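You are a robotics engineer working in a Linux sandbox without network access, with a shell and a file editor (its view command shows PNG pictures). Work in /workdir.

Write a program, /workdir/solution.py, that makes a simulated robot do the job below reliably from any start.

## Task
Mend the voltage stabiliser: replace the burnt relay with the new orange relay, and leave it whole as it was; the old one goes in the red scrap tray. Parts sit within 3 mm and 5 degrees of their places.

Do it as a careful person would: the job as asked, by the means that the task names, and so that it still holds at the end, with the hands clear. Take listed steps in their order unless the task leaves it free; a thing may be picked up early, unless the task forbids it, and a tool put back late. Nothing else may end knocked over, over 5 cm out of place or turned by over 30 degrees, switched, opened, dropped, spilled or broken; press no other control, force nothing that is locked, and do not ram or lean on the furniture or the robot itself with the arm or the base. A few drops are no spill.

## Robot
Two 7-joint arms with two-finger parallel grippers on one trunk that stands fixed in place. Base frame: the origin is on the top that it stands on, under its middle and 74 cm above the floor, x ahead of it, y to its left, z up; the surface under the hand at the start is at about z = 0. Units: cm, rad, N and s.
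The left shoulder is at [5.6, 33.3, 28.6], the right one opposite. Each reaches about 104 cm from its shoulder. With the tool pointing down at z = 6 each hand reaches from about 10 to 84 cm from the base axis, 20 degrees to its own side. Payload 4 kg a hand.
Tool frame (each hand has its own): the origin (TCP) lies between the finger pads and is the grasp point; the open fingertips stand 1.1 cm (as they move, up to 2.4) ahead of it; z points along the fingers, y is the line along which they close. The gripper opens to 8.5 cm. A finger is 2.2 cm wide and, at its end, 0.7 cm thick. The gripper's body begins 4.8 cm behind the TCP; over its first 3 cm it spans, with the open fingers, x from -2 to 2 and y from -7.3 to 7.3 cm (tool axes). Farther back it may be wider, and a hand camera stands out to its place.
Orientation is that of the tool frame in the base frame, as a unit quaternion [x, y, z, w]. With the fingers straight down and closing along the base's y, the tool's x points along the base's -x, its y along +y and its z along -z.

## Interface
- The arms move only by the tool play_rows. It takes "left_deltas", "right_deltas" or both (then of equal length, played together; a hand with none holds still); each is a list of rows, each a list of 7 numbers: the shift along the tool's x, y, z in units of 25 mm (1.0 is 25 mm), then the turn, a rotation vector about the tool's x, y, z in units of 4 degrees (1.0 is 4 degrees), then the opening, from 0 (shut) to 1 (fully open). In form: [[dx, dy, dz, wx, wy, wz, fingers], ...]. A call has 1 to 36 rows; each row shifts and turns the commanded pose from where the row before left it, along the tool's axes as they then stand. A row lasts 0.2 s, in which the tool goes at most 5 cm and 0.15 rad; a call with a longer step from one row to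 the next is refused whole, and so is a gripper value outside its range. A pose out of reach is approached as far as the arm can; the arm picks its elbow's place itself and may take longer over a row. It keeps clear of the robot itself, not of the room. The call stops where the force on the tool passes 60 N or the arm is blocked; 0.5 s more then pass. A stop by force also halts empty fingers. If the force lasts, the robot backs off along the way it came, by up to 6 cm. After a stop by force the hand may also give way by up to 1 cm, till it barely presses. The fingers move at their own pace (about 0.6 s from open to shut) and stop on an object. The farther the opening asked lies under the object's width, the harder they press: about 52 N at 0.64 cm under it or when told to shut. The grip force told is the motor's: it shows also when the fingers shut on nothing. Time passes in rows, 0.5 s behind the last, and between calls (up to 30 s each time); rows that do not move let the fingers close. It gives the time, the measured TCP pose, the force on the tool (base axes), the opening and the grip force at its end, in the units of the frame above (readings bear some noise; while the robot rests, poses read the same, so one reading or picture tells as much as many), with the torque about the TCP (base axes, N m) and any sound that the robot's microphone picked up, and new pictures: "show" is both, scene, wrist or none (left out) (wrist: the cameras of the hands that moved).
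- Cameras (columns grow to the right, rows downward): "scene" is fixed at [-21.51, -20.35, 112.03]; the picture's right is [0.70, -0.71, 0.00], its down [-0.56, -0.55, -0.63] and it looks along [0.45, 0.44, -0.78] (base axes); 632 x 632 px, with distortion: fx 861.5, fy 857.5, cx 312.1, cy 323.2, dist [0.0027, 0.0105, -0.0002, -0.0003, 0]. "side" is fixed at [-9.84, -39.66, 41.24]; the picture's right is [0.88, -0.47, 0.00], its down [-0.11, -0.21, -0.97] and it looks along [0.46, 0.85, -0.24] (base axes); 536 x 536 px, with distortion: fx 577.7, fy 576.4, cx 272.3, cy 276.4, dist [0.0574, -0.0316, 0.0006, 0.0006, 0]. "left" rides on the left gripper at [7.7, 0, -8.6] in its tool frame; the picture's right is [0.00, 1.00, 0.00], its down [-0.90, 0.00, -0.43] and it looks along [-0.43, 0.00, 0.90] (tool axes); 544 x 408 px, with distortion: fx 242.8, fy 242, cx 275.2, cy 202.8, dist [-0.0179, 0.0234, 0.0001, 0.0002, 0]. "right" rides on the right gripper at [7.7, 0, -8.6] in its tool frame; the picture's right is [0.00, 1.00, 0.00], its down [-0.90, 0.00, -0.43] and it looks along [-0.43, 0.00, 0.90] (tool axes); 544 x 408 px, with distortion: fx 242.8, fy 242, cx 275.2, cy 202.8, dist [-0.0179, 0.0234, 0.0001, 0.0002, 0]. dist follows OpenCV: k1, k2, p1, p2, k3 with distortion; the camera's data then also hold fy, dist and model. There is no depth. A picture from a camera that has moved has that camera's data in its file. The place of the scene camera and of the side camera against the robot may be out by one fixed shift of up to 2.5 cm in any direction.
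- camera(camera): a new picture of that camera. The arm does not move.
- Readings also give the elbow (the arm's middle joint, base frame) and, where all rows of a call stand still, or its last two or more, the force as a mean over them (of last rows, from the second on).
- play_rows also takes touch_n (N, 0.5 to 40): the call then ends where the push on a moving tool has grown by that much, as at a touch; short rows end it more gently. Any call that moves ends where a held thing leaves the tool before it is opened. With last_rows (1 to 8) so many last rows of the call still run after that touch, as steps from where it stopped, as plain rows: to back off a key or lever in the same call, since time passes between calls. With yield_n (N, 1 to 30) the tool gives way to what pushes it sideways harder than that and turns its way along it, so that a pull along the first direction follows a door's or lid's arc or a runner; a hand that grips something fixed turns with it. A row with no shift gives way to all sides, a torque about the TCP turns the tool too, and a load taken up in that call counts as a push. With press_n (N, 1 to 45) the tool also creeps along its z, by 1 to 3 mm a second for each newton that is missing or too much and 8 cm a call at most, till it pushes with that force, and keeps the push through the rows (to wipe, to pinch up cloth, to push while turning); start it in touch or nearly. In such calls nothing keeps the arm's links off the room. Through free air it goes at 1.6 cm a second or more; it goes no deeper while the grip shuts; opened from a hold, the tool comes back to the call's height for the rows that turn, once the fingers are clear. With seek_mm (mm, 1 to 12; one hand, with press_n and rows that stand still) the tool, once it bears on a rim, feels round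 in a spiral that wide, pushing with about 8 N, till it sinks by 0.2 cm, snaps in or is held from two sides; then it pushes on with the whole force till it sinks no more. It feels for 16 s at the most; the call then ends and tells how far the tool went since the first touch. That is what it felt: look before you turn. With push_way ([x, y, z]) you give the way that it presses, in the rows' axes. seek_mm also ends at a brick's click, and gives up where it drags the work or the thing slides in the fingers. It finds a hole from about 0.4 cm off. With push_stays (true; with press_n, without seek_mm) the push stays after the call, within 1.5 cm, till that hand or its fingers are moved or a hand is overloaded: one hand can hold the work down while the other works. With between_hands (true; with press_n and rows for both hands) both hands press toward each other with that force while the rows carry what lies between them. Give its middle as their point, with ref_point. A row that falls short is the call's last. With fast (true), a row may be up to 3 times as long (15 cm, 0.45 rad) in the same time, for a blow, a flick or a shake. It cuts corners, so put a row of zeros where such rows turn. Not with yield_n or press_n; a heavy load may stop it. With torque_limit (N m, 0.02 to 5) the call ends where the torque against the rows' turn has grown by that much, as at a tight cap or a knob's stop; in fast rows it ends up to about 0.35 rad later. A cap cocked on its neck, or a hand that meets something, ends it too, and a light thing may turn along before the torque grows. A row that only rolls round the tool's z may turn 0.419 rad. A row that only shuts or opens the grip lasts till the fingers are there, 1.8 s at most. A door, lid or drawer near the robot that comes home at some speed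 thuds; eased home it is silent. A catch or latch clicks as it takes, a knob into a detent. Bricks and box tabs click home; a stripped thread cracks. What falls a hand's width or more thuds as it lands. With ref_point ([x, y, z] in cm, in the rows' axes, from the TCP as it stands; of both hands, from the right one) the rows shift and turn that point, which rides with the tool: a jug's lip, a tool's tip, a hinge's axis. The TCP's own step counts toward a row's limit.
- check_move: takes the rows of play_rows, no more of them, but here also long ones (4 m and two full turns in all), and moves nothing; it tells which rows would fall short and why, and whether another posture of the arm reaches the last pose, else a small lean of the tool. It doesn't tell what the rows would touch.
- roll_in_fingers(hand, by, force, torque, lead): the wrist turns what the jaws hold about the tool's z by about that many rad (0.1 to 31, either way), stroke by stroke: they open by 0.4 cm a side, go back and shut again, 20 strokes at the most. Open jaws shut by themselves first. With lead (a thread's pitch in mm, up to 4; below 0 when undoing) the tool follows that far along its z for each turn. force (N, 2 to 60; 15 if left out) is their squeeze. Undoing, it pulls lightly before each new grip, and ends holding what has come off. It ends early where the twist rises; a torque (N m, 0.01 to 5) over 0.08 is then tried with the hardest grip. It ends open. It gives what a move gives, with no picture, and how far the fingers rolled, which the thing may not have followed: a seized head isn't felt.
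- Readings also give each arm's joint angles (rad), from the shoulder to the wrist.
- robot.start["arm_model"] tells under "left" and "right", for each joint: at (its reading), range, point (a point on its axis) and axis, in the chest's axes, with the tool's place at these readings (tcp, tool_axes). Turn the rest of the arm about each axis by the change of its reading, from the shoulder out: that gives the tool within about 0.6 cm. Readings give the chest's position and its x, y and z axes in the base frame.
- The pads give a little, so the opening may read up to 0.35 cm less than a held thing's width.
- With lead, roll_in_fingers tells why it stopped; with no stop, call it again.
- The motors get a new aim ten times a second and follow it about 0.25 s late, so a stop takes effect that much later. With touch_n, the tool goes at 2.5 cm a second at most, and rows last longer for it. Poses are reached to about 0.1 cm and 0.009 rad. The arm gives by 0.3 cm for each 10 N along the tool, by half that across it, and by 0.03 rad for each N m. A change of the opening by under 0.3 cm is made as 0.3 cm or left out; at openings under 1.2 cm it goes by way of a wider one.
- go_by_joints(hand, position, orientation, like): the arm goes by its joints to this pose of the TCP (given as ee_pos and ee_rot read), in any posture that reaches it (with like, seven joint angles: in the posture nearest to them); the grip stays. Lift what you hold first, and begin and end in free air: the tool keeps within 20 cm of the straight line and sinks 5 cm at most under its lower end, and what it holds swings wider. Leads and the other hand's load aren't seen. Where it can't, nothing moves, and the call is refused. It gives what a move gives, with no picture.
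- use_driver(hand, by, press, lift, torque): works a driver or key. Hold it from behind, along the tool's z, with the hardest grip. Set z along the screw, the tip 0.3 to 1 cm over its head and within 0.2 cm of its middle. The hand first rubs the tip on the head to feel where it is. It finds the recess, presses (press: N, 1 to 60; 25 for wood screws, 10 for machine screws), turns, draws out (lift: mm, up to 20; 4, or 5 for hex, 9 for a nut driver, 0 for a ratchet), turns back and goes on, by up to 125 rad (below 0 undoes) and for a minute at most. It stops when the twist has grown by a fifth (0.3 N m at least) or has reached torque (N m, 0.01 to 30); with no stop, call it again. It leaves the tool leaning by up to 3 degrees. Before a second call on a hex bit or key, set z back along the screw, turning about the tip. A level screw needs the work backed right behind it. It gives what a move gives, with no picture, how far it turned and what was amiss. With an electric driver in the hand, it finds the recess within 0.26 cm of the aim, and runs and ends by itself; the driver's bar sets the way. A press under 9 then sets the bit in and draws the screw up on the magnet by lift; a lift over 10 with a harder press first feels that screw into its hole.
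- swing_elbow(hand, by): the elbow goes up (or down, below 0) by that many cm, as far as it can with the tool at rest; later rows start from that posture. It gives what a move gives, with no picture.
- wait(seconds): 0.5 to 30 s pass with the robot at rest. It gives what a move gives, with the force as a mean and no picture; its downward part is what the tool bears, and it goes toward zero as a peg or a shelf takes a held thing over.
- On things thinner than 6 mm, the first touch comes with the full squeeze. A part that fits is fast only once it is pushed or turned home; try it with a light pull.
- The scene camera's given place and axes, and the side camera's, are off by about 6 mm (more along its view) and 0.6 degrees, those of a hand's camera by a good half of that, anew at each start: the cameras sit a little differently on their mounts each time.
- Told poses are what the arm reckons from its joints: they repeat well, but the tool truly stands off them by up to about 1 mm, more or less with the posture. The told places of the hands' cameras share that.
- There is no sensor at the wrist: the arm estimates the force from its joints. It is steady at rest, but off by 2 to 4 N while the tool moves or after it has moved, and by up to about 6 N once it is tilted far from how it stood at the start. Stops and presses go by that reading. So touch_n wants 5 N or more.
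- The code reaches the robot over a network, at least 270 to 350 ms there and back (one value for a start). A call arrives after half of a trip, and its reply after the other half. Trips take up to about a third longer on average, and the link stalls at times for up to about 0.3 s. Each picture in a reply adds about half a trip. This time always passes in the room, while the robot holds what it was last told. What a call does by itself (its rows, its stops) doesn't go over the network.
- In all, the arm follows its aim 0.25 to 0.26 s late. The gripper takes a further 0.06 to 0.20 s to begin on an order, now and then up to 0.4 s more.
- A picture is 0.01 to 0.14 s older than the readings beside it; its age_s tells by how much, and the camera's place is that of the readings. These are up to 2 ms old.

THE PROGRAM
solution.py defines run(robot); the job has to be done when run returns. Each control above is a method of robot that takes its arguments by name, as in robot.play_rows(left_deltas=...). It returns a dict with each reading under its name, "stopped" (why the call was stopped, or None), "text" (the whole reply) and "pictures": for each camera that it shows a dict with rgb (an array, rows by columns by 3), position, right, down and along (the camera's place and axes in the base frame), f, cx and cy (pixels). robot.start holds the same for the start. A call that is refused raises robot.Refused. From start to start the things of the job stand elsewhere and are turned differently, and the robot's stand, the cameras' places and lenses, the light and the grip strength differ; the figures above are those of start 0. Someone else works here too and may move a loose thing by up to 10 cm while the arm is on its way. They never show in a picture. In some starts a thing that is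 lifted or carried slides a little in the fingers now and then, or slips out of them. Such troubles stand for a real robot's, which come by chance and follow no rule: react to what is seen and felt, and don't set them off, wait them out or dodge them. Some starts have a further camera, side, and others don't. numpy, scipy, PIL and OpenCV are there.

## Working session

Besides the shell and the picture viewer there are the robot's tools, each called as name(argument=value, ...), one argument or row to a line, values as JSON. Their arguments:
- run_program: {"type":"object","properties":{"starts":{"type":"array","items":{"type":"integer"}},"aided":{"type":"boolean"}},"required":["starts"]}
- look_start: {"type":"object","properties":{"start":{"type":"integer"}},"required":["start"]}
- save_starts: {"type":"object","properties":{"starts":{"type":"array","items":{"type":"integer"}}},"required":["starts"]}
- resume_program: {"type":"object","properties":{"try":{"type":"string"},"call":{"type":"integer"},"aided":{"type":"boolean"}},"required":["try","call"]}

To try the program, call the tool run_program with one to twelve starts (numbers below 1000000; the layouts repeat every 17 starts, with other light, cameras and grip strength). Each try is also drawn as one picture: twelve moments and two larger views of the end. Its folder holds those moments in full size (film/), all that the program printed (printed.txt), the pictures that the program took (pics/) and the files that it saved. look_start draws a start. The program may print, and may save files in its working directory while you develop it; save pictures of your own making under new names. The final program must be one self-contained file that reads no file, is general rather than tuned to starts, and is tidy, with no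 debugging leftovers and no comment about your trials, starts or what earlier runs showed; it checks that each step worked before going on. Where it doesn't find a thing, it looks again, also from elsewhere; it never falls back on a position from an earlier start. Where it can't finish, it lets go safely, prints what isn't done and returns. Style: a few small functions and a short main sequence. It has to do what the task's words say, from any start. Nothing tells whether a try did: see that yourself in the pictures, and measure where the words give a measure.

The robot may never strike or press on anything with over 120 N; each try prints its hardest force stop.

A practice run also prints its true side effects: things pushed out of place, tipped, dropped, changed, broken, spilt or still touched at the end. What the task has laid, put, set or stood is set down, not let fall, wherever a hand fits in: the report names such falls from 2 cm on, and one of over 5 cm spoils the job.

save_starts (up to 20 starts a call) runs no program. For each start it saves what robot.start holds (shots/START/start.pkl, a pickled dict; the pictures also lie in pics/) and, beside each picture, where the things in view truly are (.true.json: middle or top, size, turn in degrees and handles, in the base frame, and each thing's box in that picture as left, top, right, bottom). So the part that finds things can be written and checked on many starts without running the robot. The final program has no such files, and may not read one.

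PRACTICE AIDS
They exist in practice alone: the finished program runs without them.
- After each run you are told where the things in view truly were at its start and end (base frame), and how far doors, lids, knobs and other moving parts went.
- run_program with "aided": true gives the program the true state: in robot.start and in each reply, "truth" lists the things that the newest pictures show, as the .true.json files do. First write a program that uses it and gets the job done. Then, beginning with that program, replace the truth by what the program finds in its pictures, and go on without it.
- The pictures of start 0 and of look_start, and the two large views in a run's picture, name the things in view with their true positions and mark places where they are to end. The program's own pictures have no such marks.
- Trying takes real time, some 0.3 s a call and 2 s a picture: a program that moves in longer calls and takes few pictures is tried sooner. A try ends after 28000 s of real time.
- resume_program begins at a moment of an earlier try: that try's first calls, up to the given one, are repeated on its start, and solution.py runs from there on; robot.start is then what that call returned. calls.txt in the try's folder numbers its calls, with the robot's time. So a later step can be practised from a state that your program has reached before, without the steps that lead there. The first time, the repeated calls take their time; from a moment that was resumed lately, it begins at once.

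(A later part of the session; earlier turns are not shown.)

View /workdir/tmp/m.png

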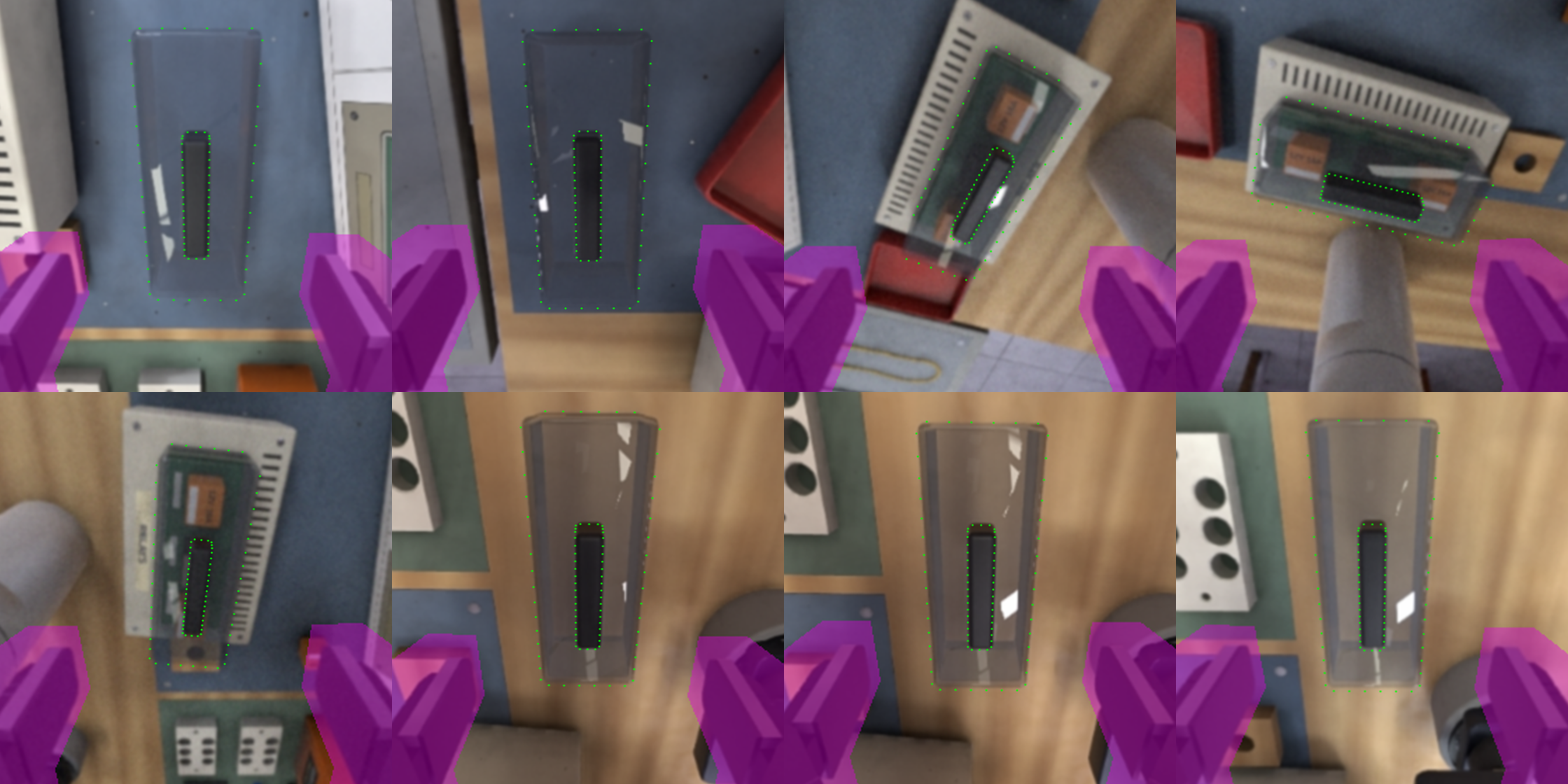

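```bash
cd /workdir && ls -la . dev tmp runs | head -120 && cat build.sh && wc -l dev/*
```

```text
.:
total 96
drwxr-xr-x  9 agent agent  4096 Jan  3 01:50 .
drwxr-xr-x 22 root  root   4096 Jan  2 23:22 ..
-rwxr-xr-x  1 agent agent   343 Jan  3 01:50 build.sh
drwxr-xr-x  2 agent agent  4096 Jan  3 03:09 dev
-rw-r--r--  1 agent agent   614 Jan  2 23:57 mont.py
drwxr-xr-x  3 agent agent  4096 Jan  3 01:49 old
drwxr-xr-x  2 agent agent  4096 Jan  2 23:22 pics
-rw-r--r--  1 agent agent   151 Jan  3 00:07 pr.sh
drwxr-xr-x 52 agent agent  4096 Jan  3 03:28 runs
drwxr-xr-x 39 agent agent  4096 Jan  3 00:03 shots
-rw-r--r--  1 agent agent 46878 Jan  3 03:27 solution.py
drwxr-xr-x  3 agent agent  4096 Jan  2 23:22 start0
drwxr-xr-x  2 agent agent  4096 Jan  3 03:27 tmp

dev:
total 88
drwxr-xr-x 2 agent agent 4096 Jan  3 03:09 .
drwxr-xr-x 9 agent agent 4096 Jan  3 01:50 ..
-rw-r--r-- 1 agent agent  149 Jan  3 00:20 05_log.py
-rw-r--r-- 1 agent agent 2995 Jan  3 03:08 10_geometry.py
-rw-r--r-- 1 agent agent 4103 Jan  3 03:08 15_things.py
-rw-r--r-- 1 agent agent 8443 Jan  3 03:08 20_vision.py
-rw-r--r-- 1 agent agent 2890 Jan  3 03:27 30_room.py
-rw-r--r-- 1 agent agent 9893 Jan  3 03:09 40_arm.py
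-rw-r--r-- 1 agent agent 8448 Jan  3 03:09 50_bench.py
-rw-r--r-- 1 agent agent 7674 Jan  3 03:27 60_job.py
-rw-r--r-- 1 agent agent 2432 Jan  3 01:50 90_dev.py
-rw-r--r-- 1 agent agent 2217 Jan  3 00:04 base0.py
-rw-r--r-- 1 agent agent 1163 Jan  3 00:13 kin0.py
-rw-r--r-- 1 agent agent 1214 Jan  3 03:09 x_drop.py

runs:
total 208
drwxr-xr-x 52 agent agent 4096 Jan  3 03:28 .
drwxr-xr-x  9 agent agent 4096 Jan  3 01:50 ..
drwxr-xr-x  4 agent agent 4096 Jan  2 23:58 002_start0
drwxr-xr-x  4 agent agent 4096 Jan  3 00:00 003_start0
drwxr-xr-x  4 agent agent 4096 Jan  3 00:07 005_start0
drwxr-xr-x  4 agent agent 4096 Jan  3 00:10 006_start102
drwxr-xr-x  4 agent agent 4096 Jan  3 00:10 006_start119
drwxr-xr-x  4 agent agent 4096 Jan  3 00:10 006_start136
drwxr-xr-x  4 agent agent 4096 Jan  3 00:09 006_start17
drwxr-xr-x  4 agent agent 4096 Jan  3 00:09 006_start34
drwxr-xr-x  4 agent agent 4096 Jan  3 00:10 006_start51
drwxr-xr-x  4 agent agent 4096 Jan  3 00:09 006_start68
drwxr-xr-x  4 agent agent 4096 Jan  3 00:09 006_start85
drwxr-xr-x  3 agent agent 4096 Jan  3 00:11 007_start102
drwxr-xr-x  4 agent agent 4096 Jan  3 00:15 008_start102
drwxr-xr-x  4 agent agent 4096 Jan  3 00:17 009_start102
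drwxr-xr-x  4 agent agent 4096 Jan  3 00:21 010_start5
drwxr-xr-x  4 agent agent 4096 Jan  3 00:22 011_start5
drwxr-xr-x  4 agent agent 4096 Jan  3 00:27 012_start0
drwxr-xr-x  4 agent agent 4096 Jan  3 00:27 012_start5
drwxr-xr-x  4 agent agent 4096 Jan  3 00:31 013_start0
drwxr-xr-x  4 agent agent 4096 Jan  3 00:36 014_start17
drwxr-xr-x  4 agent agent 4096 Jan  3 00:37 014_start18
drwxr-xr-x  4 agent agent 4096 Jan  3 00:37 014_start19
drwxr-xr-x  4 agent agent 4096 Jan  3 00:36 014_start20
drwxr-xr-x  4 agent agent 4096 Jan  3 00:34 014_start21
drwxr-xr-x  4 agent agent 4096 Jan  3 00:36 014_start23
drwxr-xr-x  4 agent agent 4096 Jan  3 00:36 014_start24
drwxr-xr-x  4 agent agent 4096 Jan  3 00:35 014_start25
drwxr-xr-x  4 agent agent 4096 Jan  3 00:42 015_start26
drwxr-xr-x  4 agent agent 4096 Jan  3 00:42 015_start27
drwxr-xr-x  4 agent agent 4096 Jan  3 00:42 015_start28
drwxr-xr-x  4 agent agent 4096 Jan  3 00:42 015_start29
drwxr-xr-x  4 agent agent 4096 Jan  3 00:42 015_start30
drwxr-xr-x  4 agent agent 4096 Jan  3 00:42 015_start31
drwxr-xr-x  4 agent agent 4096 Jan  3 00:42 015_start32
drwxr-xr-x  4 agent agent 4096 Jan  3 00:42 015_start33
drwxr-xr-x  4 agent agent 4096 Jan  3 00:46 016_start30
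drwxr-xr-x  4 agent agent 4096 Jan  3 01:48 017_start0
drwxr-xr-x  4 agent agent 4096 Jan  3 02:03 018_start35
drwxr-xr-x  4 agent agent 4096 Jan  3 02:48 019_start35
drwxr-xr-x  4 agent agent 4096 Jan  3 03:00 020_start21
drwxr-xr-x  4 agent agent 4096 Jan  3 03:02 020_start25
drwxr-xr-x  4 agent agent 4096 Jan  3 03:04 020_start36
drwxr-xr-x  4 agent agent 4096 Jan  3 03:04 020_start37
drwxr-xr-x  4 agent agent 4096 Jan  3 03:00 020_start38
drwxr-xr-x  4 agent agent 4096 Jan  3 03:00 020_start39
drwxr-xr-x  4 agent agent 4096 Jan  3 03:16 021_start37
drwxr-xr-x  4 agent agent 4096 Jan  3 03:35 022_start21
drwxr-xr-x  4 agent agent 4096 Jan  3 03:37 022_start25
drwxr-xr-x  4 agent agent 4096 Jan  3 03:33 022_start36
drwxr-xr-x  4 agent agent 4096 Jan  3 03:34 022_start37

tmp:
total 11164
drwxr-xr-x 2 agent agent    4096 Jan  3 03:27 .
drwxr-xr-x 9 agent agent    4096 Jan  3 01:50 ..
-rw-r--r-- 1 agent agent     771 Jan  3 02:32 data.py
-rw-r--r-- 1 agent agent 1101241 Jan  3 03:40 m.png
-rw-r--r-- 1 agent agent 2236480 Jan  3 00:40 m2.png
-rw-r--r-- 1 agent agent    1173 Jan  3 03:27 maps.py
-rw-r--r-- 1 agent agent    1118 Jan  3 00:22 mock.py
-rw-r--r-- 1 agent agent  944426 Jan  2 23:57 s0_left.png
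-rw-r--r-- 1 agent agent  933024 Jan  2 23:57 s0_right.png
-rw-r--r-- 1 agent agent 1368610 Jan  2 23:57 s0_scene.png
-rw-r--r-- 1 agent agent 1056938 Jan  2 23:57 s0_side.png
-rw-r--r-- 1 agent agent    1179 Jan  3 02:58 sum.py
-rw-r--r-- 1 agent agent    1652 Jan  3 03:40 t.py
-rw-r--r-- 1 agent agent  308102 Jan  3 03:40 t0.png
-rw-r--r-- 1 agent agent  277020 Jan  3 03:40 t1.png
-rw-r--r-- 1 agent agent   49701 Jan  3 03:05 t10.png
-rw-r--r-- 1 agent agent   51553 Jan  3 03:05 t11.png
-rw-r--r-- 1 agent agent   58388 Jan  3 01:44 t12.png
-rw-r--r-- 1 agent agent   62295 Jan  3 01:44 t13.png
-rw-r--r-- 1 agent agent   55269 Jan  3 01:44 t14.png
-rw-r--r-- 1 agent agent   57430 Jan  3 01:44 t15.png
-rw-r--r-- 1 agent agent   59816 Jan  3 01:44 t16.png
-rw-r--r-- 1 agent agent   58678 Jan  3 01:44 t17.png
-rw-r--r-- 1 agent agent   54184 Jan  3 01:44 t18.png
-rw-r--r-- 1 agent agent   57951 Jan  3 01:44 t19.png
-rw-r--r-- 1 agent agent  345637 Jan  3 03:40 t2.png
-rw-r--r-- 1 agent agent   68787 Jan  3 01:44 t20.png
-rw-r--r-- 1 agent agent   52996 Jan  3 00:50 t21.png
-rw-r--r-- 1 agent agent   54977 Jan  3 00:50 t22.png
-rw-r--r-- 1 agent agent   52691 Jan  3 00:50 t23.png
#!/bin/bash
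# usage: build.sh dev [extra files] | final
cd /workdir/dev
F="10_geometry.py 15_things.py 20_vision.py 30_room.py 40_arm.py 50_bench.py 60_job.py"
if [ "$1" = final ]; then cat $F | grep -v '# DEV$' > ../solution.py; else shift; cat $F 90_dev.py "$@" > ../solution.py; fi
cd .. && python -c "import solution" && wc -l solution.py
    4 dev/05_log.py
  107 dev/10_geometry.py
   75 dev/15_things.py
  151 dev/20_vision.py
   55 dev/30_room.py
  199 dev/40_arm.py
  164 dev/50_bench.py
  198 dev/60_job.py
   43 dev/90_dev.py
   44 dev/base0.py
   20 dev/kin0.py
   27 dev/x_drop.py
 1087 total
```

```bash
cd /workdir && cat dev/10_geometry.py dev/15_things.py dev/20_vision.py dev/30_room.py
```

```text
"""Replace the burnt relay of the voltage stabiliser.

Lengths are in cm and angles in rad; a pose is a 4 x 4 matrix in the base frame.
"""
from dataclasses import dataclass, replace
from itertools import product

import cv2
import numpy as np
from numpy.linalg import inv, norm
from scipy import ndimage
from scipy.optimize import least_squares
from scipy.spatial.transform import Rotation


class Trouble(Exception):
    """A step did not work out."""


class Lost(Trouble):
    """A thing has to be found again; near is the pose about which to look first, if there is one."""

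    def __init__(self, thing, near, why):
        super().__init__(f"the {thing.name} {why}")
        self.thing, self.near = thing, near


# ---------------------------------------------------------------- geometry

def shift(x=0.0, y=0.0, z=0.0):
    pose = np.eye(4)
    pose[:3, 3] = x, y, z
    return pose


def turn(x=0.0, y=0.0, z=0.0):
    pose = np.eye(4)
    pose[:3, :3] = cv2.Rodrigues(np.array([x, y, z], float))[0]
    return pose


def flat(x, y, yaw, z=0.0):
    return shift(x, y, z) @ turn(z=yaw)


def apply(pose, points):
    return np.asarray(points) @ pose[:3, :3].T + pose[:3, 3]


def unit(vectors):
    return vectors / (norm(vectors, axis=-1, keepdims=True) + 1e-9)


def heading(vector):
    return np.arctan2(vector[1], vector[0])


def wrap(angle):
    return (angle + np.pi) % (2 * np.pi) - np.pi


def apart(poses, pose):
    """Distance and angle from one pose, or each of many, to another."""
    cosine = (np.sum(poses[..., :3, :3] * pose[:3, :3], axis=(-2, -1)) - 1) / 2
    return norm(poses[..., :3, 3] - pose[:3, 3], axis=-1), np.arccos(np.clip(cosine, -1, 1))


def spun(poses, degrees):
    """The poses turned about the vertical, in steps of so many degrees."""
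    return np.array([turn(z=yaw) @ pose for pose in poses for yaw in np.radians(np.arange(0, 360, degrees))])


def spun_in_place(pose, degrees):
    return shift(*pose[:3, 3]) @ spun([shift(*-pose[:3, 3]) @ pose], degrees)


def placed(poses, places):
    """Each of the poses shifted to each of the places."""
    moved = np.tile(poses, (len(places), 1, 1))
    moved[:, :3, 3] += np.repeat(places, len(poses), axis=0)
    return moved


def around(point, radius, step):
    """A level grid of places about a point."""
    line = np.arange(-radius, radius + step / 2, step)
    return np.array([(x, y, 0) for x, y in product(line, line)]) + point


def tool_pose(point, yaw, lean):
    """Fingers down and the camera towards yaw; a positive lean swings the fingertips that way."""
    return shift(*point) @ turn(z=yaw) @ turn(x=np.pi) @ turn(y=lean)


def yaw_and_lean(tool):
    return heading(tool[:3, 1]) + np.pi / 2, np.arctan2(tool[2, 0], -tool[2, 2])


def fingertip_lead(opening):
    """How far the fingertips, which swing on links, stand ahead of the TCP."""
    return np.sqrt(5.7 ** 2 - (opening / 2 - 0.5) ** 2) - 3.28


def beyond(value, limit):
    return np.maximum(value - limit, 0.0) ** 2


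# ---------------------------------------------------------------- the things

# Weights on red, green and blue that are higher on a thing than around it.
ORANGE, GOLD, RED, GREEN = (1.0, -0.8, -0.6), (0.3, 0.4, -0.9), (0.5, -1.5, 0.5), (-1.0, 0.6, -0.2)
PALE, WHITE, DARK, BLACK = (-0.3, 0.5, 0.6), (-1.0, 0.8, 0.6), (0.0, -0.5, -0.6), (-0.25, -0.2, -0.2)
TOP, BOTTOM, SIDES = [(0, 0, 1)], [(0, 0, -1)], [(1, 0, 0), (-1, 0, 0), (0, 1, 0), (0, -1, 0)]
POINT, ALONG, FRONT, SIDE, COLOUR = range(5)


def box(centre, size, colour, spacing, faces=TOP + SIDES):
    """Samples along the edges that can outline the coloured faces of a box.

    A sample holds its point, the way along the edge, the normal of a coloured face, that of the face
    beside it if that is coloured too, and the colour.
    """
    samples = []
    for front, out in product(faces, TOP + BOTTOM + SIDES):
        along = np.cross(front, out)
        length = np.abs(along) @ size
        count = round(length / spacing)
        for i in range(count):
            point = centre + np.add(front, out) * size / 2 + along * length * ((i + 0.5) / count - 0.5)
            samples.append([point, along, front, out if out in faces else (0, 0, 0), colour])
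    return np.array(samples)


@dataclass(eq=False)
class Thing:
    name: str
    rough: np.ndarray  # the outline that it is sought by
    fine: np.ndarray  # the outline that it is fitted by
    strength: float  # the least strength of its colour
    sure: float  # the least likeness at which it counts as seen
    grid: int  # cm between the places of a search
    degrees: int  # between the turns of a search
    rests: list  # its poses at rest on the table, the upright one first
    blocks: list  # boxes (centre, size) that enclose it
    grip: tuple = ()  # the size of the block that is gripped; a part's frame lies in its middle
    balls: tuple = ()  # balls (x, y, z, radius) that enclose it


# The stabiliser's frame lies on the table: x along the row of relays, y towards their stripes.
CASE, BOARD = ((0, 0, 3.5), (19.85, 12.35, 7.0)), ((0, 0, 7.4), (15.4, 5.4, 0.8))
SOCKETS = np.array([(x, 0, 9.5) for x in (-5, 0, 5)])
COVER_SEAT = shift(z=13.5)
SHELL, HANDLE = ((0, 0, 0.2), (2.8, 2.4, 2.95)), ((0, 0, 0.25), (6.75, 1.3, 1.4))
WALLS, TRAY_FLOOR = ((0, 0, 1.5), (9.8, 11.8, 2.8)), 0.4

STABILISER = Thing(
    "stabiliser",
    rough=np.vstack([box(*CASE, PALE, 2.0, TOP), box(*BOARD, GREEN, 2.0),
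                     *(box(socket + SHELL[0], SHELL[1], ORANGE, 0.8) for socket in SOCKETS)]),
    fine=np.vstack([box(*CASE, PALE, 0.6, TOP), box(*BOARD, GREEN, 0.6),
                    *(box((0.8 * vent, -4.8, 7), (0.3, 1.4, 0), DARK, 0.58, TOP) for vent in range(-10, 11))]),
    strength=-1.0, sure=0.4, grid=2, degrees=10, rests=[shift()], blocks=[CASE, (SOCKETS[1], (12.8, 2.4, 3.4))])
TRAY = Thing(
    "scrap tray", rough=box(*WALLS, RED, 2.0), fine=box(*WALLS, RED, 0.8),
    strength=-0.2, sure=0.45, grid=2, degrees=15, rests=[shift()], blocks=[WALLS])
NEW = Thing(
    "new relay", rough=box(*SHELL, ORANGE, 1.0),
    fine=np.vstack([box(*SHELL, ORANGE, 0.4), box((0, 0, -1.5), (2.8, 2.4, 0.4), BLACK, 0.4, BOTTOM + SIDES),
                    box((0, 0.8, 1.7), (2.5, 0.55, 0), WHITE, 0.4, TOP),
                    *(box((x, 0.5, -2.25), (0.5, 0.1, 0.7), GOLD, 0.25, SIDES[2:]) for x in (-0.7, 0.7))]),
    strength=0.3, sure=0.33, grid=1, degrees=45,
    rests=[shift(z=z) @ turn(x=np.radians(tilt)) for z, tilt in ((2.6, 0), (1.2, 90), (1.2, -90), (1.7, 180))],
    blocks=[((0, 0, -0.45), (2.8, 2.4, 4.3))], grip=(2.8, 2.4, 3.4), balls=((0, 0, -0.4, 2.3),))
BURNT = replace(
    NEW, name="burnt relay", strength=-0.5, rough=box((0, 0, 0), NEW.grip, BLACK, 1.0, TOP + BOTTOM + SIDES),
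    fine=box((0, 0, 0), NEW.grip, BLACK, 0.4, TOP + BOTTOM + SIDES))
COVER = Thing(
    "cover", rough=box(*HANDLE, DARK, 0.8), fine=box(*HANDLE, DARK, 0.4), strength=-0.8, sure=0.6,
    grid=1, degrees=20, rests=[shift(z=6.5)], blocks=[((0, 0, -2.75), (16.2, 6.2, 7.5))], grip=(7.0, 1.4, 2.0),
    balls=tuple((x, 0, -3.5, 4.0) for x in (-5.5, 0, 5.5)))


# ---------------------------------------------------------------- seeing

# How far a fit tends to shift and turn a thing, by the base's axes, and the camera on its mount.
ON_ITS_LEVEL, ANYHOW = (2, 2, 0, 0, 0, 0.3), (2, 2, 1, 0.2, 0.2, 0.3)
WITH_MOUNT = (*ON_ITS_LEVEL, 0.35, 0.35, 0.35, 0.007, 0.007, 0.007)


class View:
    """A picture from a hand's camera, blank where the fingers are."""

    def __init__(self, arm, picture):
        self.arm, self.tool, self.told = arm, arm.pose(), np.eye(4)
        self.told[:3] = np.transpose([picture[key] for key in ("right", "down", "along", "position")])
        self.lens = np.array([[picture["f"], 0, picture["cx"]],
                              [0, picture.get("fy", picture["f"]), picture["cy"]], [0, 0, 1]])
        rgb = cv2.undistort(np.float32(picture["rgb"]), self.lens, np.float64(picture.get("dist", [0] * 5)))
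        self.whole = cv2.GaussianBlur(rgb, (0, 0), 0.7)
        gap, tip = arm.read("opening") / 2 - 0.25, fingertip_lead(arm.read("opening")) + 0.4
        half = np.array([(-1.0, gap * 0.7, -4.0), (-1.2, gap, -2.0), (-1.2, gap, tip), (1.5, gap, tip),
                         (1.5, gap + 1.7, tip), (1.8, gap + 2.3, -2.2), (1.8, 12.0, -4.0), (-4.0, 12.0, -6.0)])
        hand = self.pixels(apply(self.seen(self.tool), np.vstack([half, half[::-1] * (1, -1, 1)])))
        hidden = cv2.fillPoly(np.uint8(cv2.erode(rgb.max(axis=2), np.ones((7, 7))) == 0), [np.int32(hand)], 1)
        self.rgb = np.where(hidden[..., None], np.float32("nan"), self.whole)

    def seen(self, pose, mount_error=None):
        """A pose, or many, in the camera's frame."""
        error = self.arm.mount_error if mount_error is None else mount_error
        return inv(self.told @ shift(*error[:3]) @ turn(*error[3:])) @ pose

    def pixels(self, points):
        return points[..., :2] / np.maximum(points[..., 2:], 0.1) * self.lens.diagonal()[:2] + self.lens[:2, 2]

    def sample(self, image, points):
        """The values of an image of this view at rows of points in the camera's frame."""
        pixels = np.float32(self.pixels(points))
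        return np.concatenate([cv2.remap(image, pixels[i:i + 30000], None, cv2.INTER_LINEAR,
                                         borderValue=(np.nan,) * 3) for i in range(0, len(pixels), 30000)] or [np.zeros((*points.shape[:2], 3))])

    def strength(self, points, colour):
        """How strongly a colour shows at points in the base frame."""
        rgb = self.sample(self.rgb, apply(self.seen(np.eye(4)), points[:, None]))[:, 0]
        return rgb @ colour / (rgb.mean(axis=1) + 25)

    def table(self):
        """An image that is 1 on plain wood or mat, -1 at edges within those colours, and 0 elsewhere."""
        rgb = cv2.GaussianBlur(self.whole, (0, 0), 1.0) + 5
        white = rgb[rgb.min(axis=2) >= np.percentile(rgb.min(axis=2), 92)].mean(axis=0)
        tone = np.log(rgb / white)
        red, green, blue = np.moveaxis(tone, -1, 0)
        wood = (np.abs(green - blue - 0.38) < 0.23) & (np.abs(red - green - 0.24) < 0.16)
        mat = (np.abs(green - red - 0.25) < 0.17) & (green - blue < 0.2)
        seen = (green > -1.5) & np.isfinite(self.rgb[..., 0])
        patches = ndimage.label(ndimage.binary_opening((wood | mat) & seen, np.ones((3, 3))))[0]
        large = (patches > 0) & (np.bincount(patches.ravel())[patches] > 0.025 * patches.size)
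        edge = norm(cv2.morphologyEx(tone, cv2.MORPH_GRADIENT, np.ones((5, 5))), axis=2) > 0.35
        return np.float32(large * np.where(edge, -1, 1))

    def profiles(self, shape, poses, offsets):
        """Colour strength across the outlines of a shape, from inside out, at each of the poses.

        Also gives the pose and the sample of the shape that each profile belongs to.
        """
        seen = self.seen(poses)
        eyes = -np.einsum("nij,ni->nj", seen[:, :3, :3], seen[:, :3, 3])
        along, front, side = (eyes @ shape[:, way].T - (shape[:, POINT] * shape[:, way]).sum(axis=1)
                              for way in (ALONG, FRONT, SIDE))
        pose, sample = np.nonzero((front > 0) & (side <= 0) & (np.abs(along) < 0.9 * norm(eyes, axis=1)[:, None]))
        points = np.einsum("nij,nj->ni", seen[pose, :3, :3], shape[sample, POINT]) + seen[pose, :3, 3]
        across = unit(np.cross(points, np.einsum("nij,nj->ni", seen[pose, :3, :3], shape[sample, ALONG])))
        rgb = self.sample(self.rgb, points[:, None] + offsets[:, None] * across[:, None])
        strength = np.einsum("nkc,nc->nk", rgb, shape[sample, COLOUR]) / (rgb.mean(axis=(1, 2)) + 25)[:, None]
        return strength, pose, sample, points, across

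    def edges(self, shape, pose, reach):
        """For outline points: the normals of the planes through the camera and the edges near them."""
        offsets = np.linspace(-reach, reach, 25)
        strength, _, sample, points, across = self.profiles(shape, pose[None], offsets)
        drop = np.nan_to_num(strength[:, :-4] - strength[:, 4:])
        peak = drop.argmax(axis=1)[:, None]
        top = drop.max(axis=1, keepdims=True)
        share = np.maximum(drop - 0.6 * top, 0) * (np.abs(np.arange(21) - peak) <= 4) + 1e-9
        offset = share @ offsets[2:-2] / share.sum(axis=1)
        normals = unit(across - points * (offset / norm(points, axis=1) ** 2)[:, None])
        weight = np.clip(top / 0.08 - 0.25, 0, 1) * (peak % 20 > 0)
        return shape[sample, POINT], normals * weight


def likeness(views, shape, poses, reach):
    """For each pose, the share of the shape's outline that shows as it should in the best two views."""
    scores = []
    for view in views:
        strength, pose = view.profiles(shape, poses, reach * np.array([-1, -0.5, 0.5, 1]))[:2]
        votes = np.nan_to_num(np.tanh((strength - strength[:, ::-1])[:, :2] / 0.1).mean(axis=1))
        scores.append(np.bincount(pose, votes, len(poses)) / (np.bincount(pose, None, len(poses)) + 1e-9))
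    return np.sort(scores, axis=0)[-2:].mean(axis=0)


def refine(views, shape, pose, play, reaches):
    """Fit a pose to the edges. What has no play is held fixed."""
    arm, mount_error = views[0].arm, views[0].arm.mount_error
    play = np.pad(play, (0, 12 - len(play)))
    change = np.zeros(np.count_nonzero(play))

    def unpack(change):
        values = np.diag(play)[:, play > 0] @ change
        moved = shift(*pose[:3, 3] + values[:3]) @ turn(*values[3:6]) @ shift(*-pose[:3, 3]) @ pose
        return moved, mount_error + values[6:]

    def misfit(change):
        moved, error = unpack(change)
        gaps = [(unit(apply(view.seen(moved, error), points)) * normals).sum(axis=1) * view.lens[0, 0]
                for view, (points, normals) in zip(views, found)]
        return np.concatenate([*gaps, *[change / 3] * 9])

    for reach in reaches:
        found = [view.edges(shape, unpack(change)[0], reach) for view in views]
        change = least_squares(misfit, change, loss="cauchy", f_scale=0.7, xtol=1e-3, ftol=1e-4).x
        arm.mount_error = unpack(change)[1]
    return unpack(change)[0]


def match(views, thing, pose, play=ON_ITS_LEVEL):
    """Fit a thing from a pose near its own. Gives the likeness and the pose."""
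    pose = refine(views, thing.rough, pose, play, (0.4 + 0.4 * thing.grid, 0.6))
    pose = refine(views, thing.fine, pose, play, (0.4, 0.4))
    return likeness(views, thing.fine, pose[None], 0.2)[0], pose


def find(views, thing, rest, places, tries, play=ON_ITS_LEVEL):
    """Try a thing in every turn of its resting pose at each place, and match the best few."""
    poses, reach = placed(spun([rest], thing.degrees), places), 0.4 + 0.4 * thing.grid
    scores, fits = np.zeros(len(poses)), []
    for i in range(0, len(poses), 2000):
        scores[i:i + 2000] = likeness(views, thing.rough, poses[i:i + 2000], reach)
    while len(fits) < tries and (scores > 0).any():
        fits.append(match(views, thing, poses[scores.argmax()], play))
        distance, angle = apart(poses, poses[scores.argmax()])
        scores[(distance < 2 * reach) & (angle < 0.4)] = 0
    return fits


def best(fits):
    return max(fits, key=lambda fit: fit[0], default=(0.0, None))


def coloured(views, thing, rest, places):
    """Those places at which some view has the colour of a thing that rests there."""
    middles = places + apply(rest, thing.rough[:, POINT].mean(axis=0))
    return places[np.any([view.strength(middles, thing.rough[0, COLOUR]) > thing.strength for view in views], 0)]


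# ---------------------------------------------------------------- free space

CELLS = np.stack(np.meshgrid(np.arange(-20.0, 80), np.arange(-80.0, 81), 0.0, indexing="ij"), axis=-1)[:, :, 0]
LEVELS = np.arange(28.0)
STEEPEST = (3.0, 9.0)  # how steeply unknown things are taken to rise from their edges, ahead and sideways


class Room:
    """For each 1 cm cell: how high things may stand there, and whether it is bare table."""

    def __init__(self, heights, bare, blocks):
        self.heights = np.minimum(heights, ndimage.distance_transform_edt(heights > 0, sampling=STEEPEST))
        self.bare = bare.copy()
        for pose, size in blocks:
            inside = footprint(pose, size, 0.5)
            self.heights[inside] = np.maximum(self.heights[inside], pose[2, 3] + np.abs(pose[2, :3]) @ size / 2)
            self.bare[inside] = False
        self.distances = ndimage.distance_transform_edt(np.arange(50) + 0.5 > self.heights[..., None])

    def crowding(self, poses, balls):
        """A cost for each pose at which the balls come near something that stands on the table."""
        index = np.moveaxis(ball_places(poses, balls) - CELLS[0, 0], -1, 0)
        gaps = ndimage.map_coordinates(self.distances, index, order=1, mode="nearest") - balls[:, 3]
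        return 2 * beyond(2.5, gaps).sum(axis=1)

    def spots(self, part, rest):
        """Poses on the bare table ahead for a part in that resting pose, with a cost for tight ones."""
        space = ndimage.distance_transform_edt(self.bare & (CELLS[..., 0] > 4))
        poses = placed(spun([rest], 15), CELLS[::2, ::2][space[::2, ::2] > 3])
        balls = np.array(part.balls)
        index = np.moveaxis(ball_places(poses, balls) - CELLS[0, 0], -1, 0)[:2]
        spare = (ndimage.map_coordinates(space, index, order=1) - balls[:, 3]).min(axis=1)
        return poses[spare > 0.5], 0.3 * beyond(3.0, spare[spare > 0.5])


def ball_places(poses, balls):
    return np.einsum("nij,kj->nki", poses[:, :3, :3], balls[:, :3]) + poses[:, None, :3, 3]


def footprint(pose, size, margin):
    """The cells under a box about pose that rests on one of its faces."""
    local = apply(inv(pose), CELLS + (0, 0, pose[2, 3]))
    return (np.abs(local) <= np.divide(size, 2) + margin).all(axis=-1)


def map_table(views):
    """Heights and bare cells of the table: space is free along each line of sight that ends on it."""
    voxels = CELLS.reshape(-1, 1, 3) + LEVELS[:, None] * (0, 0, 1)
    votes = np.nan_to_num([view.sample(view.table(), apply(view.seen(np.eye(4)), voxels)) for view in views])
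    heights = np.where((np.abs(votes) > 0.5).any(axis=0), LEVELS, LEVELS[-1]).min(axis=1).reshape(CELLS.shape[:2])
    patches = ndimage.label(heights == 0)[0]
    table = patches == np.bincount(patches[patches > 0], minlength=2).argmax()
    return heights, table & (votes[..., 0].sum(axis=0) > 0.5).reshape(table.shape)
```

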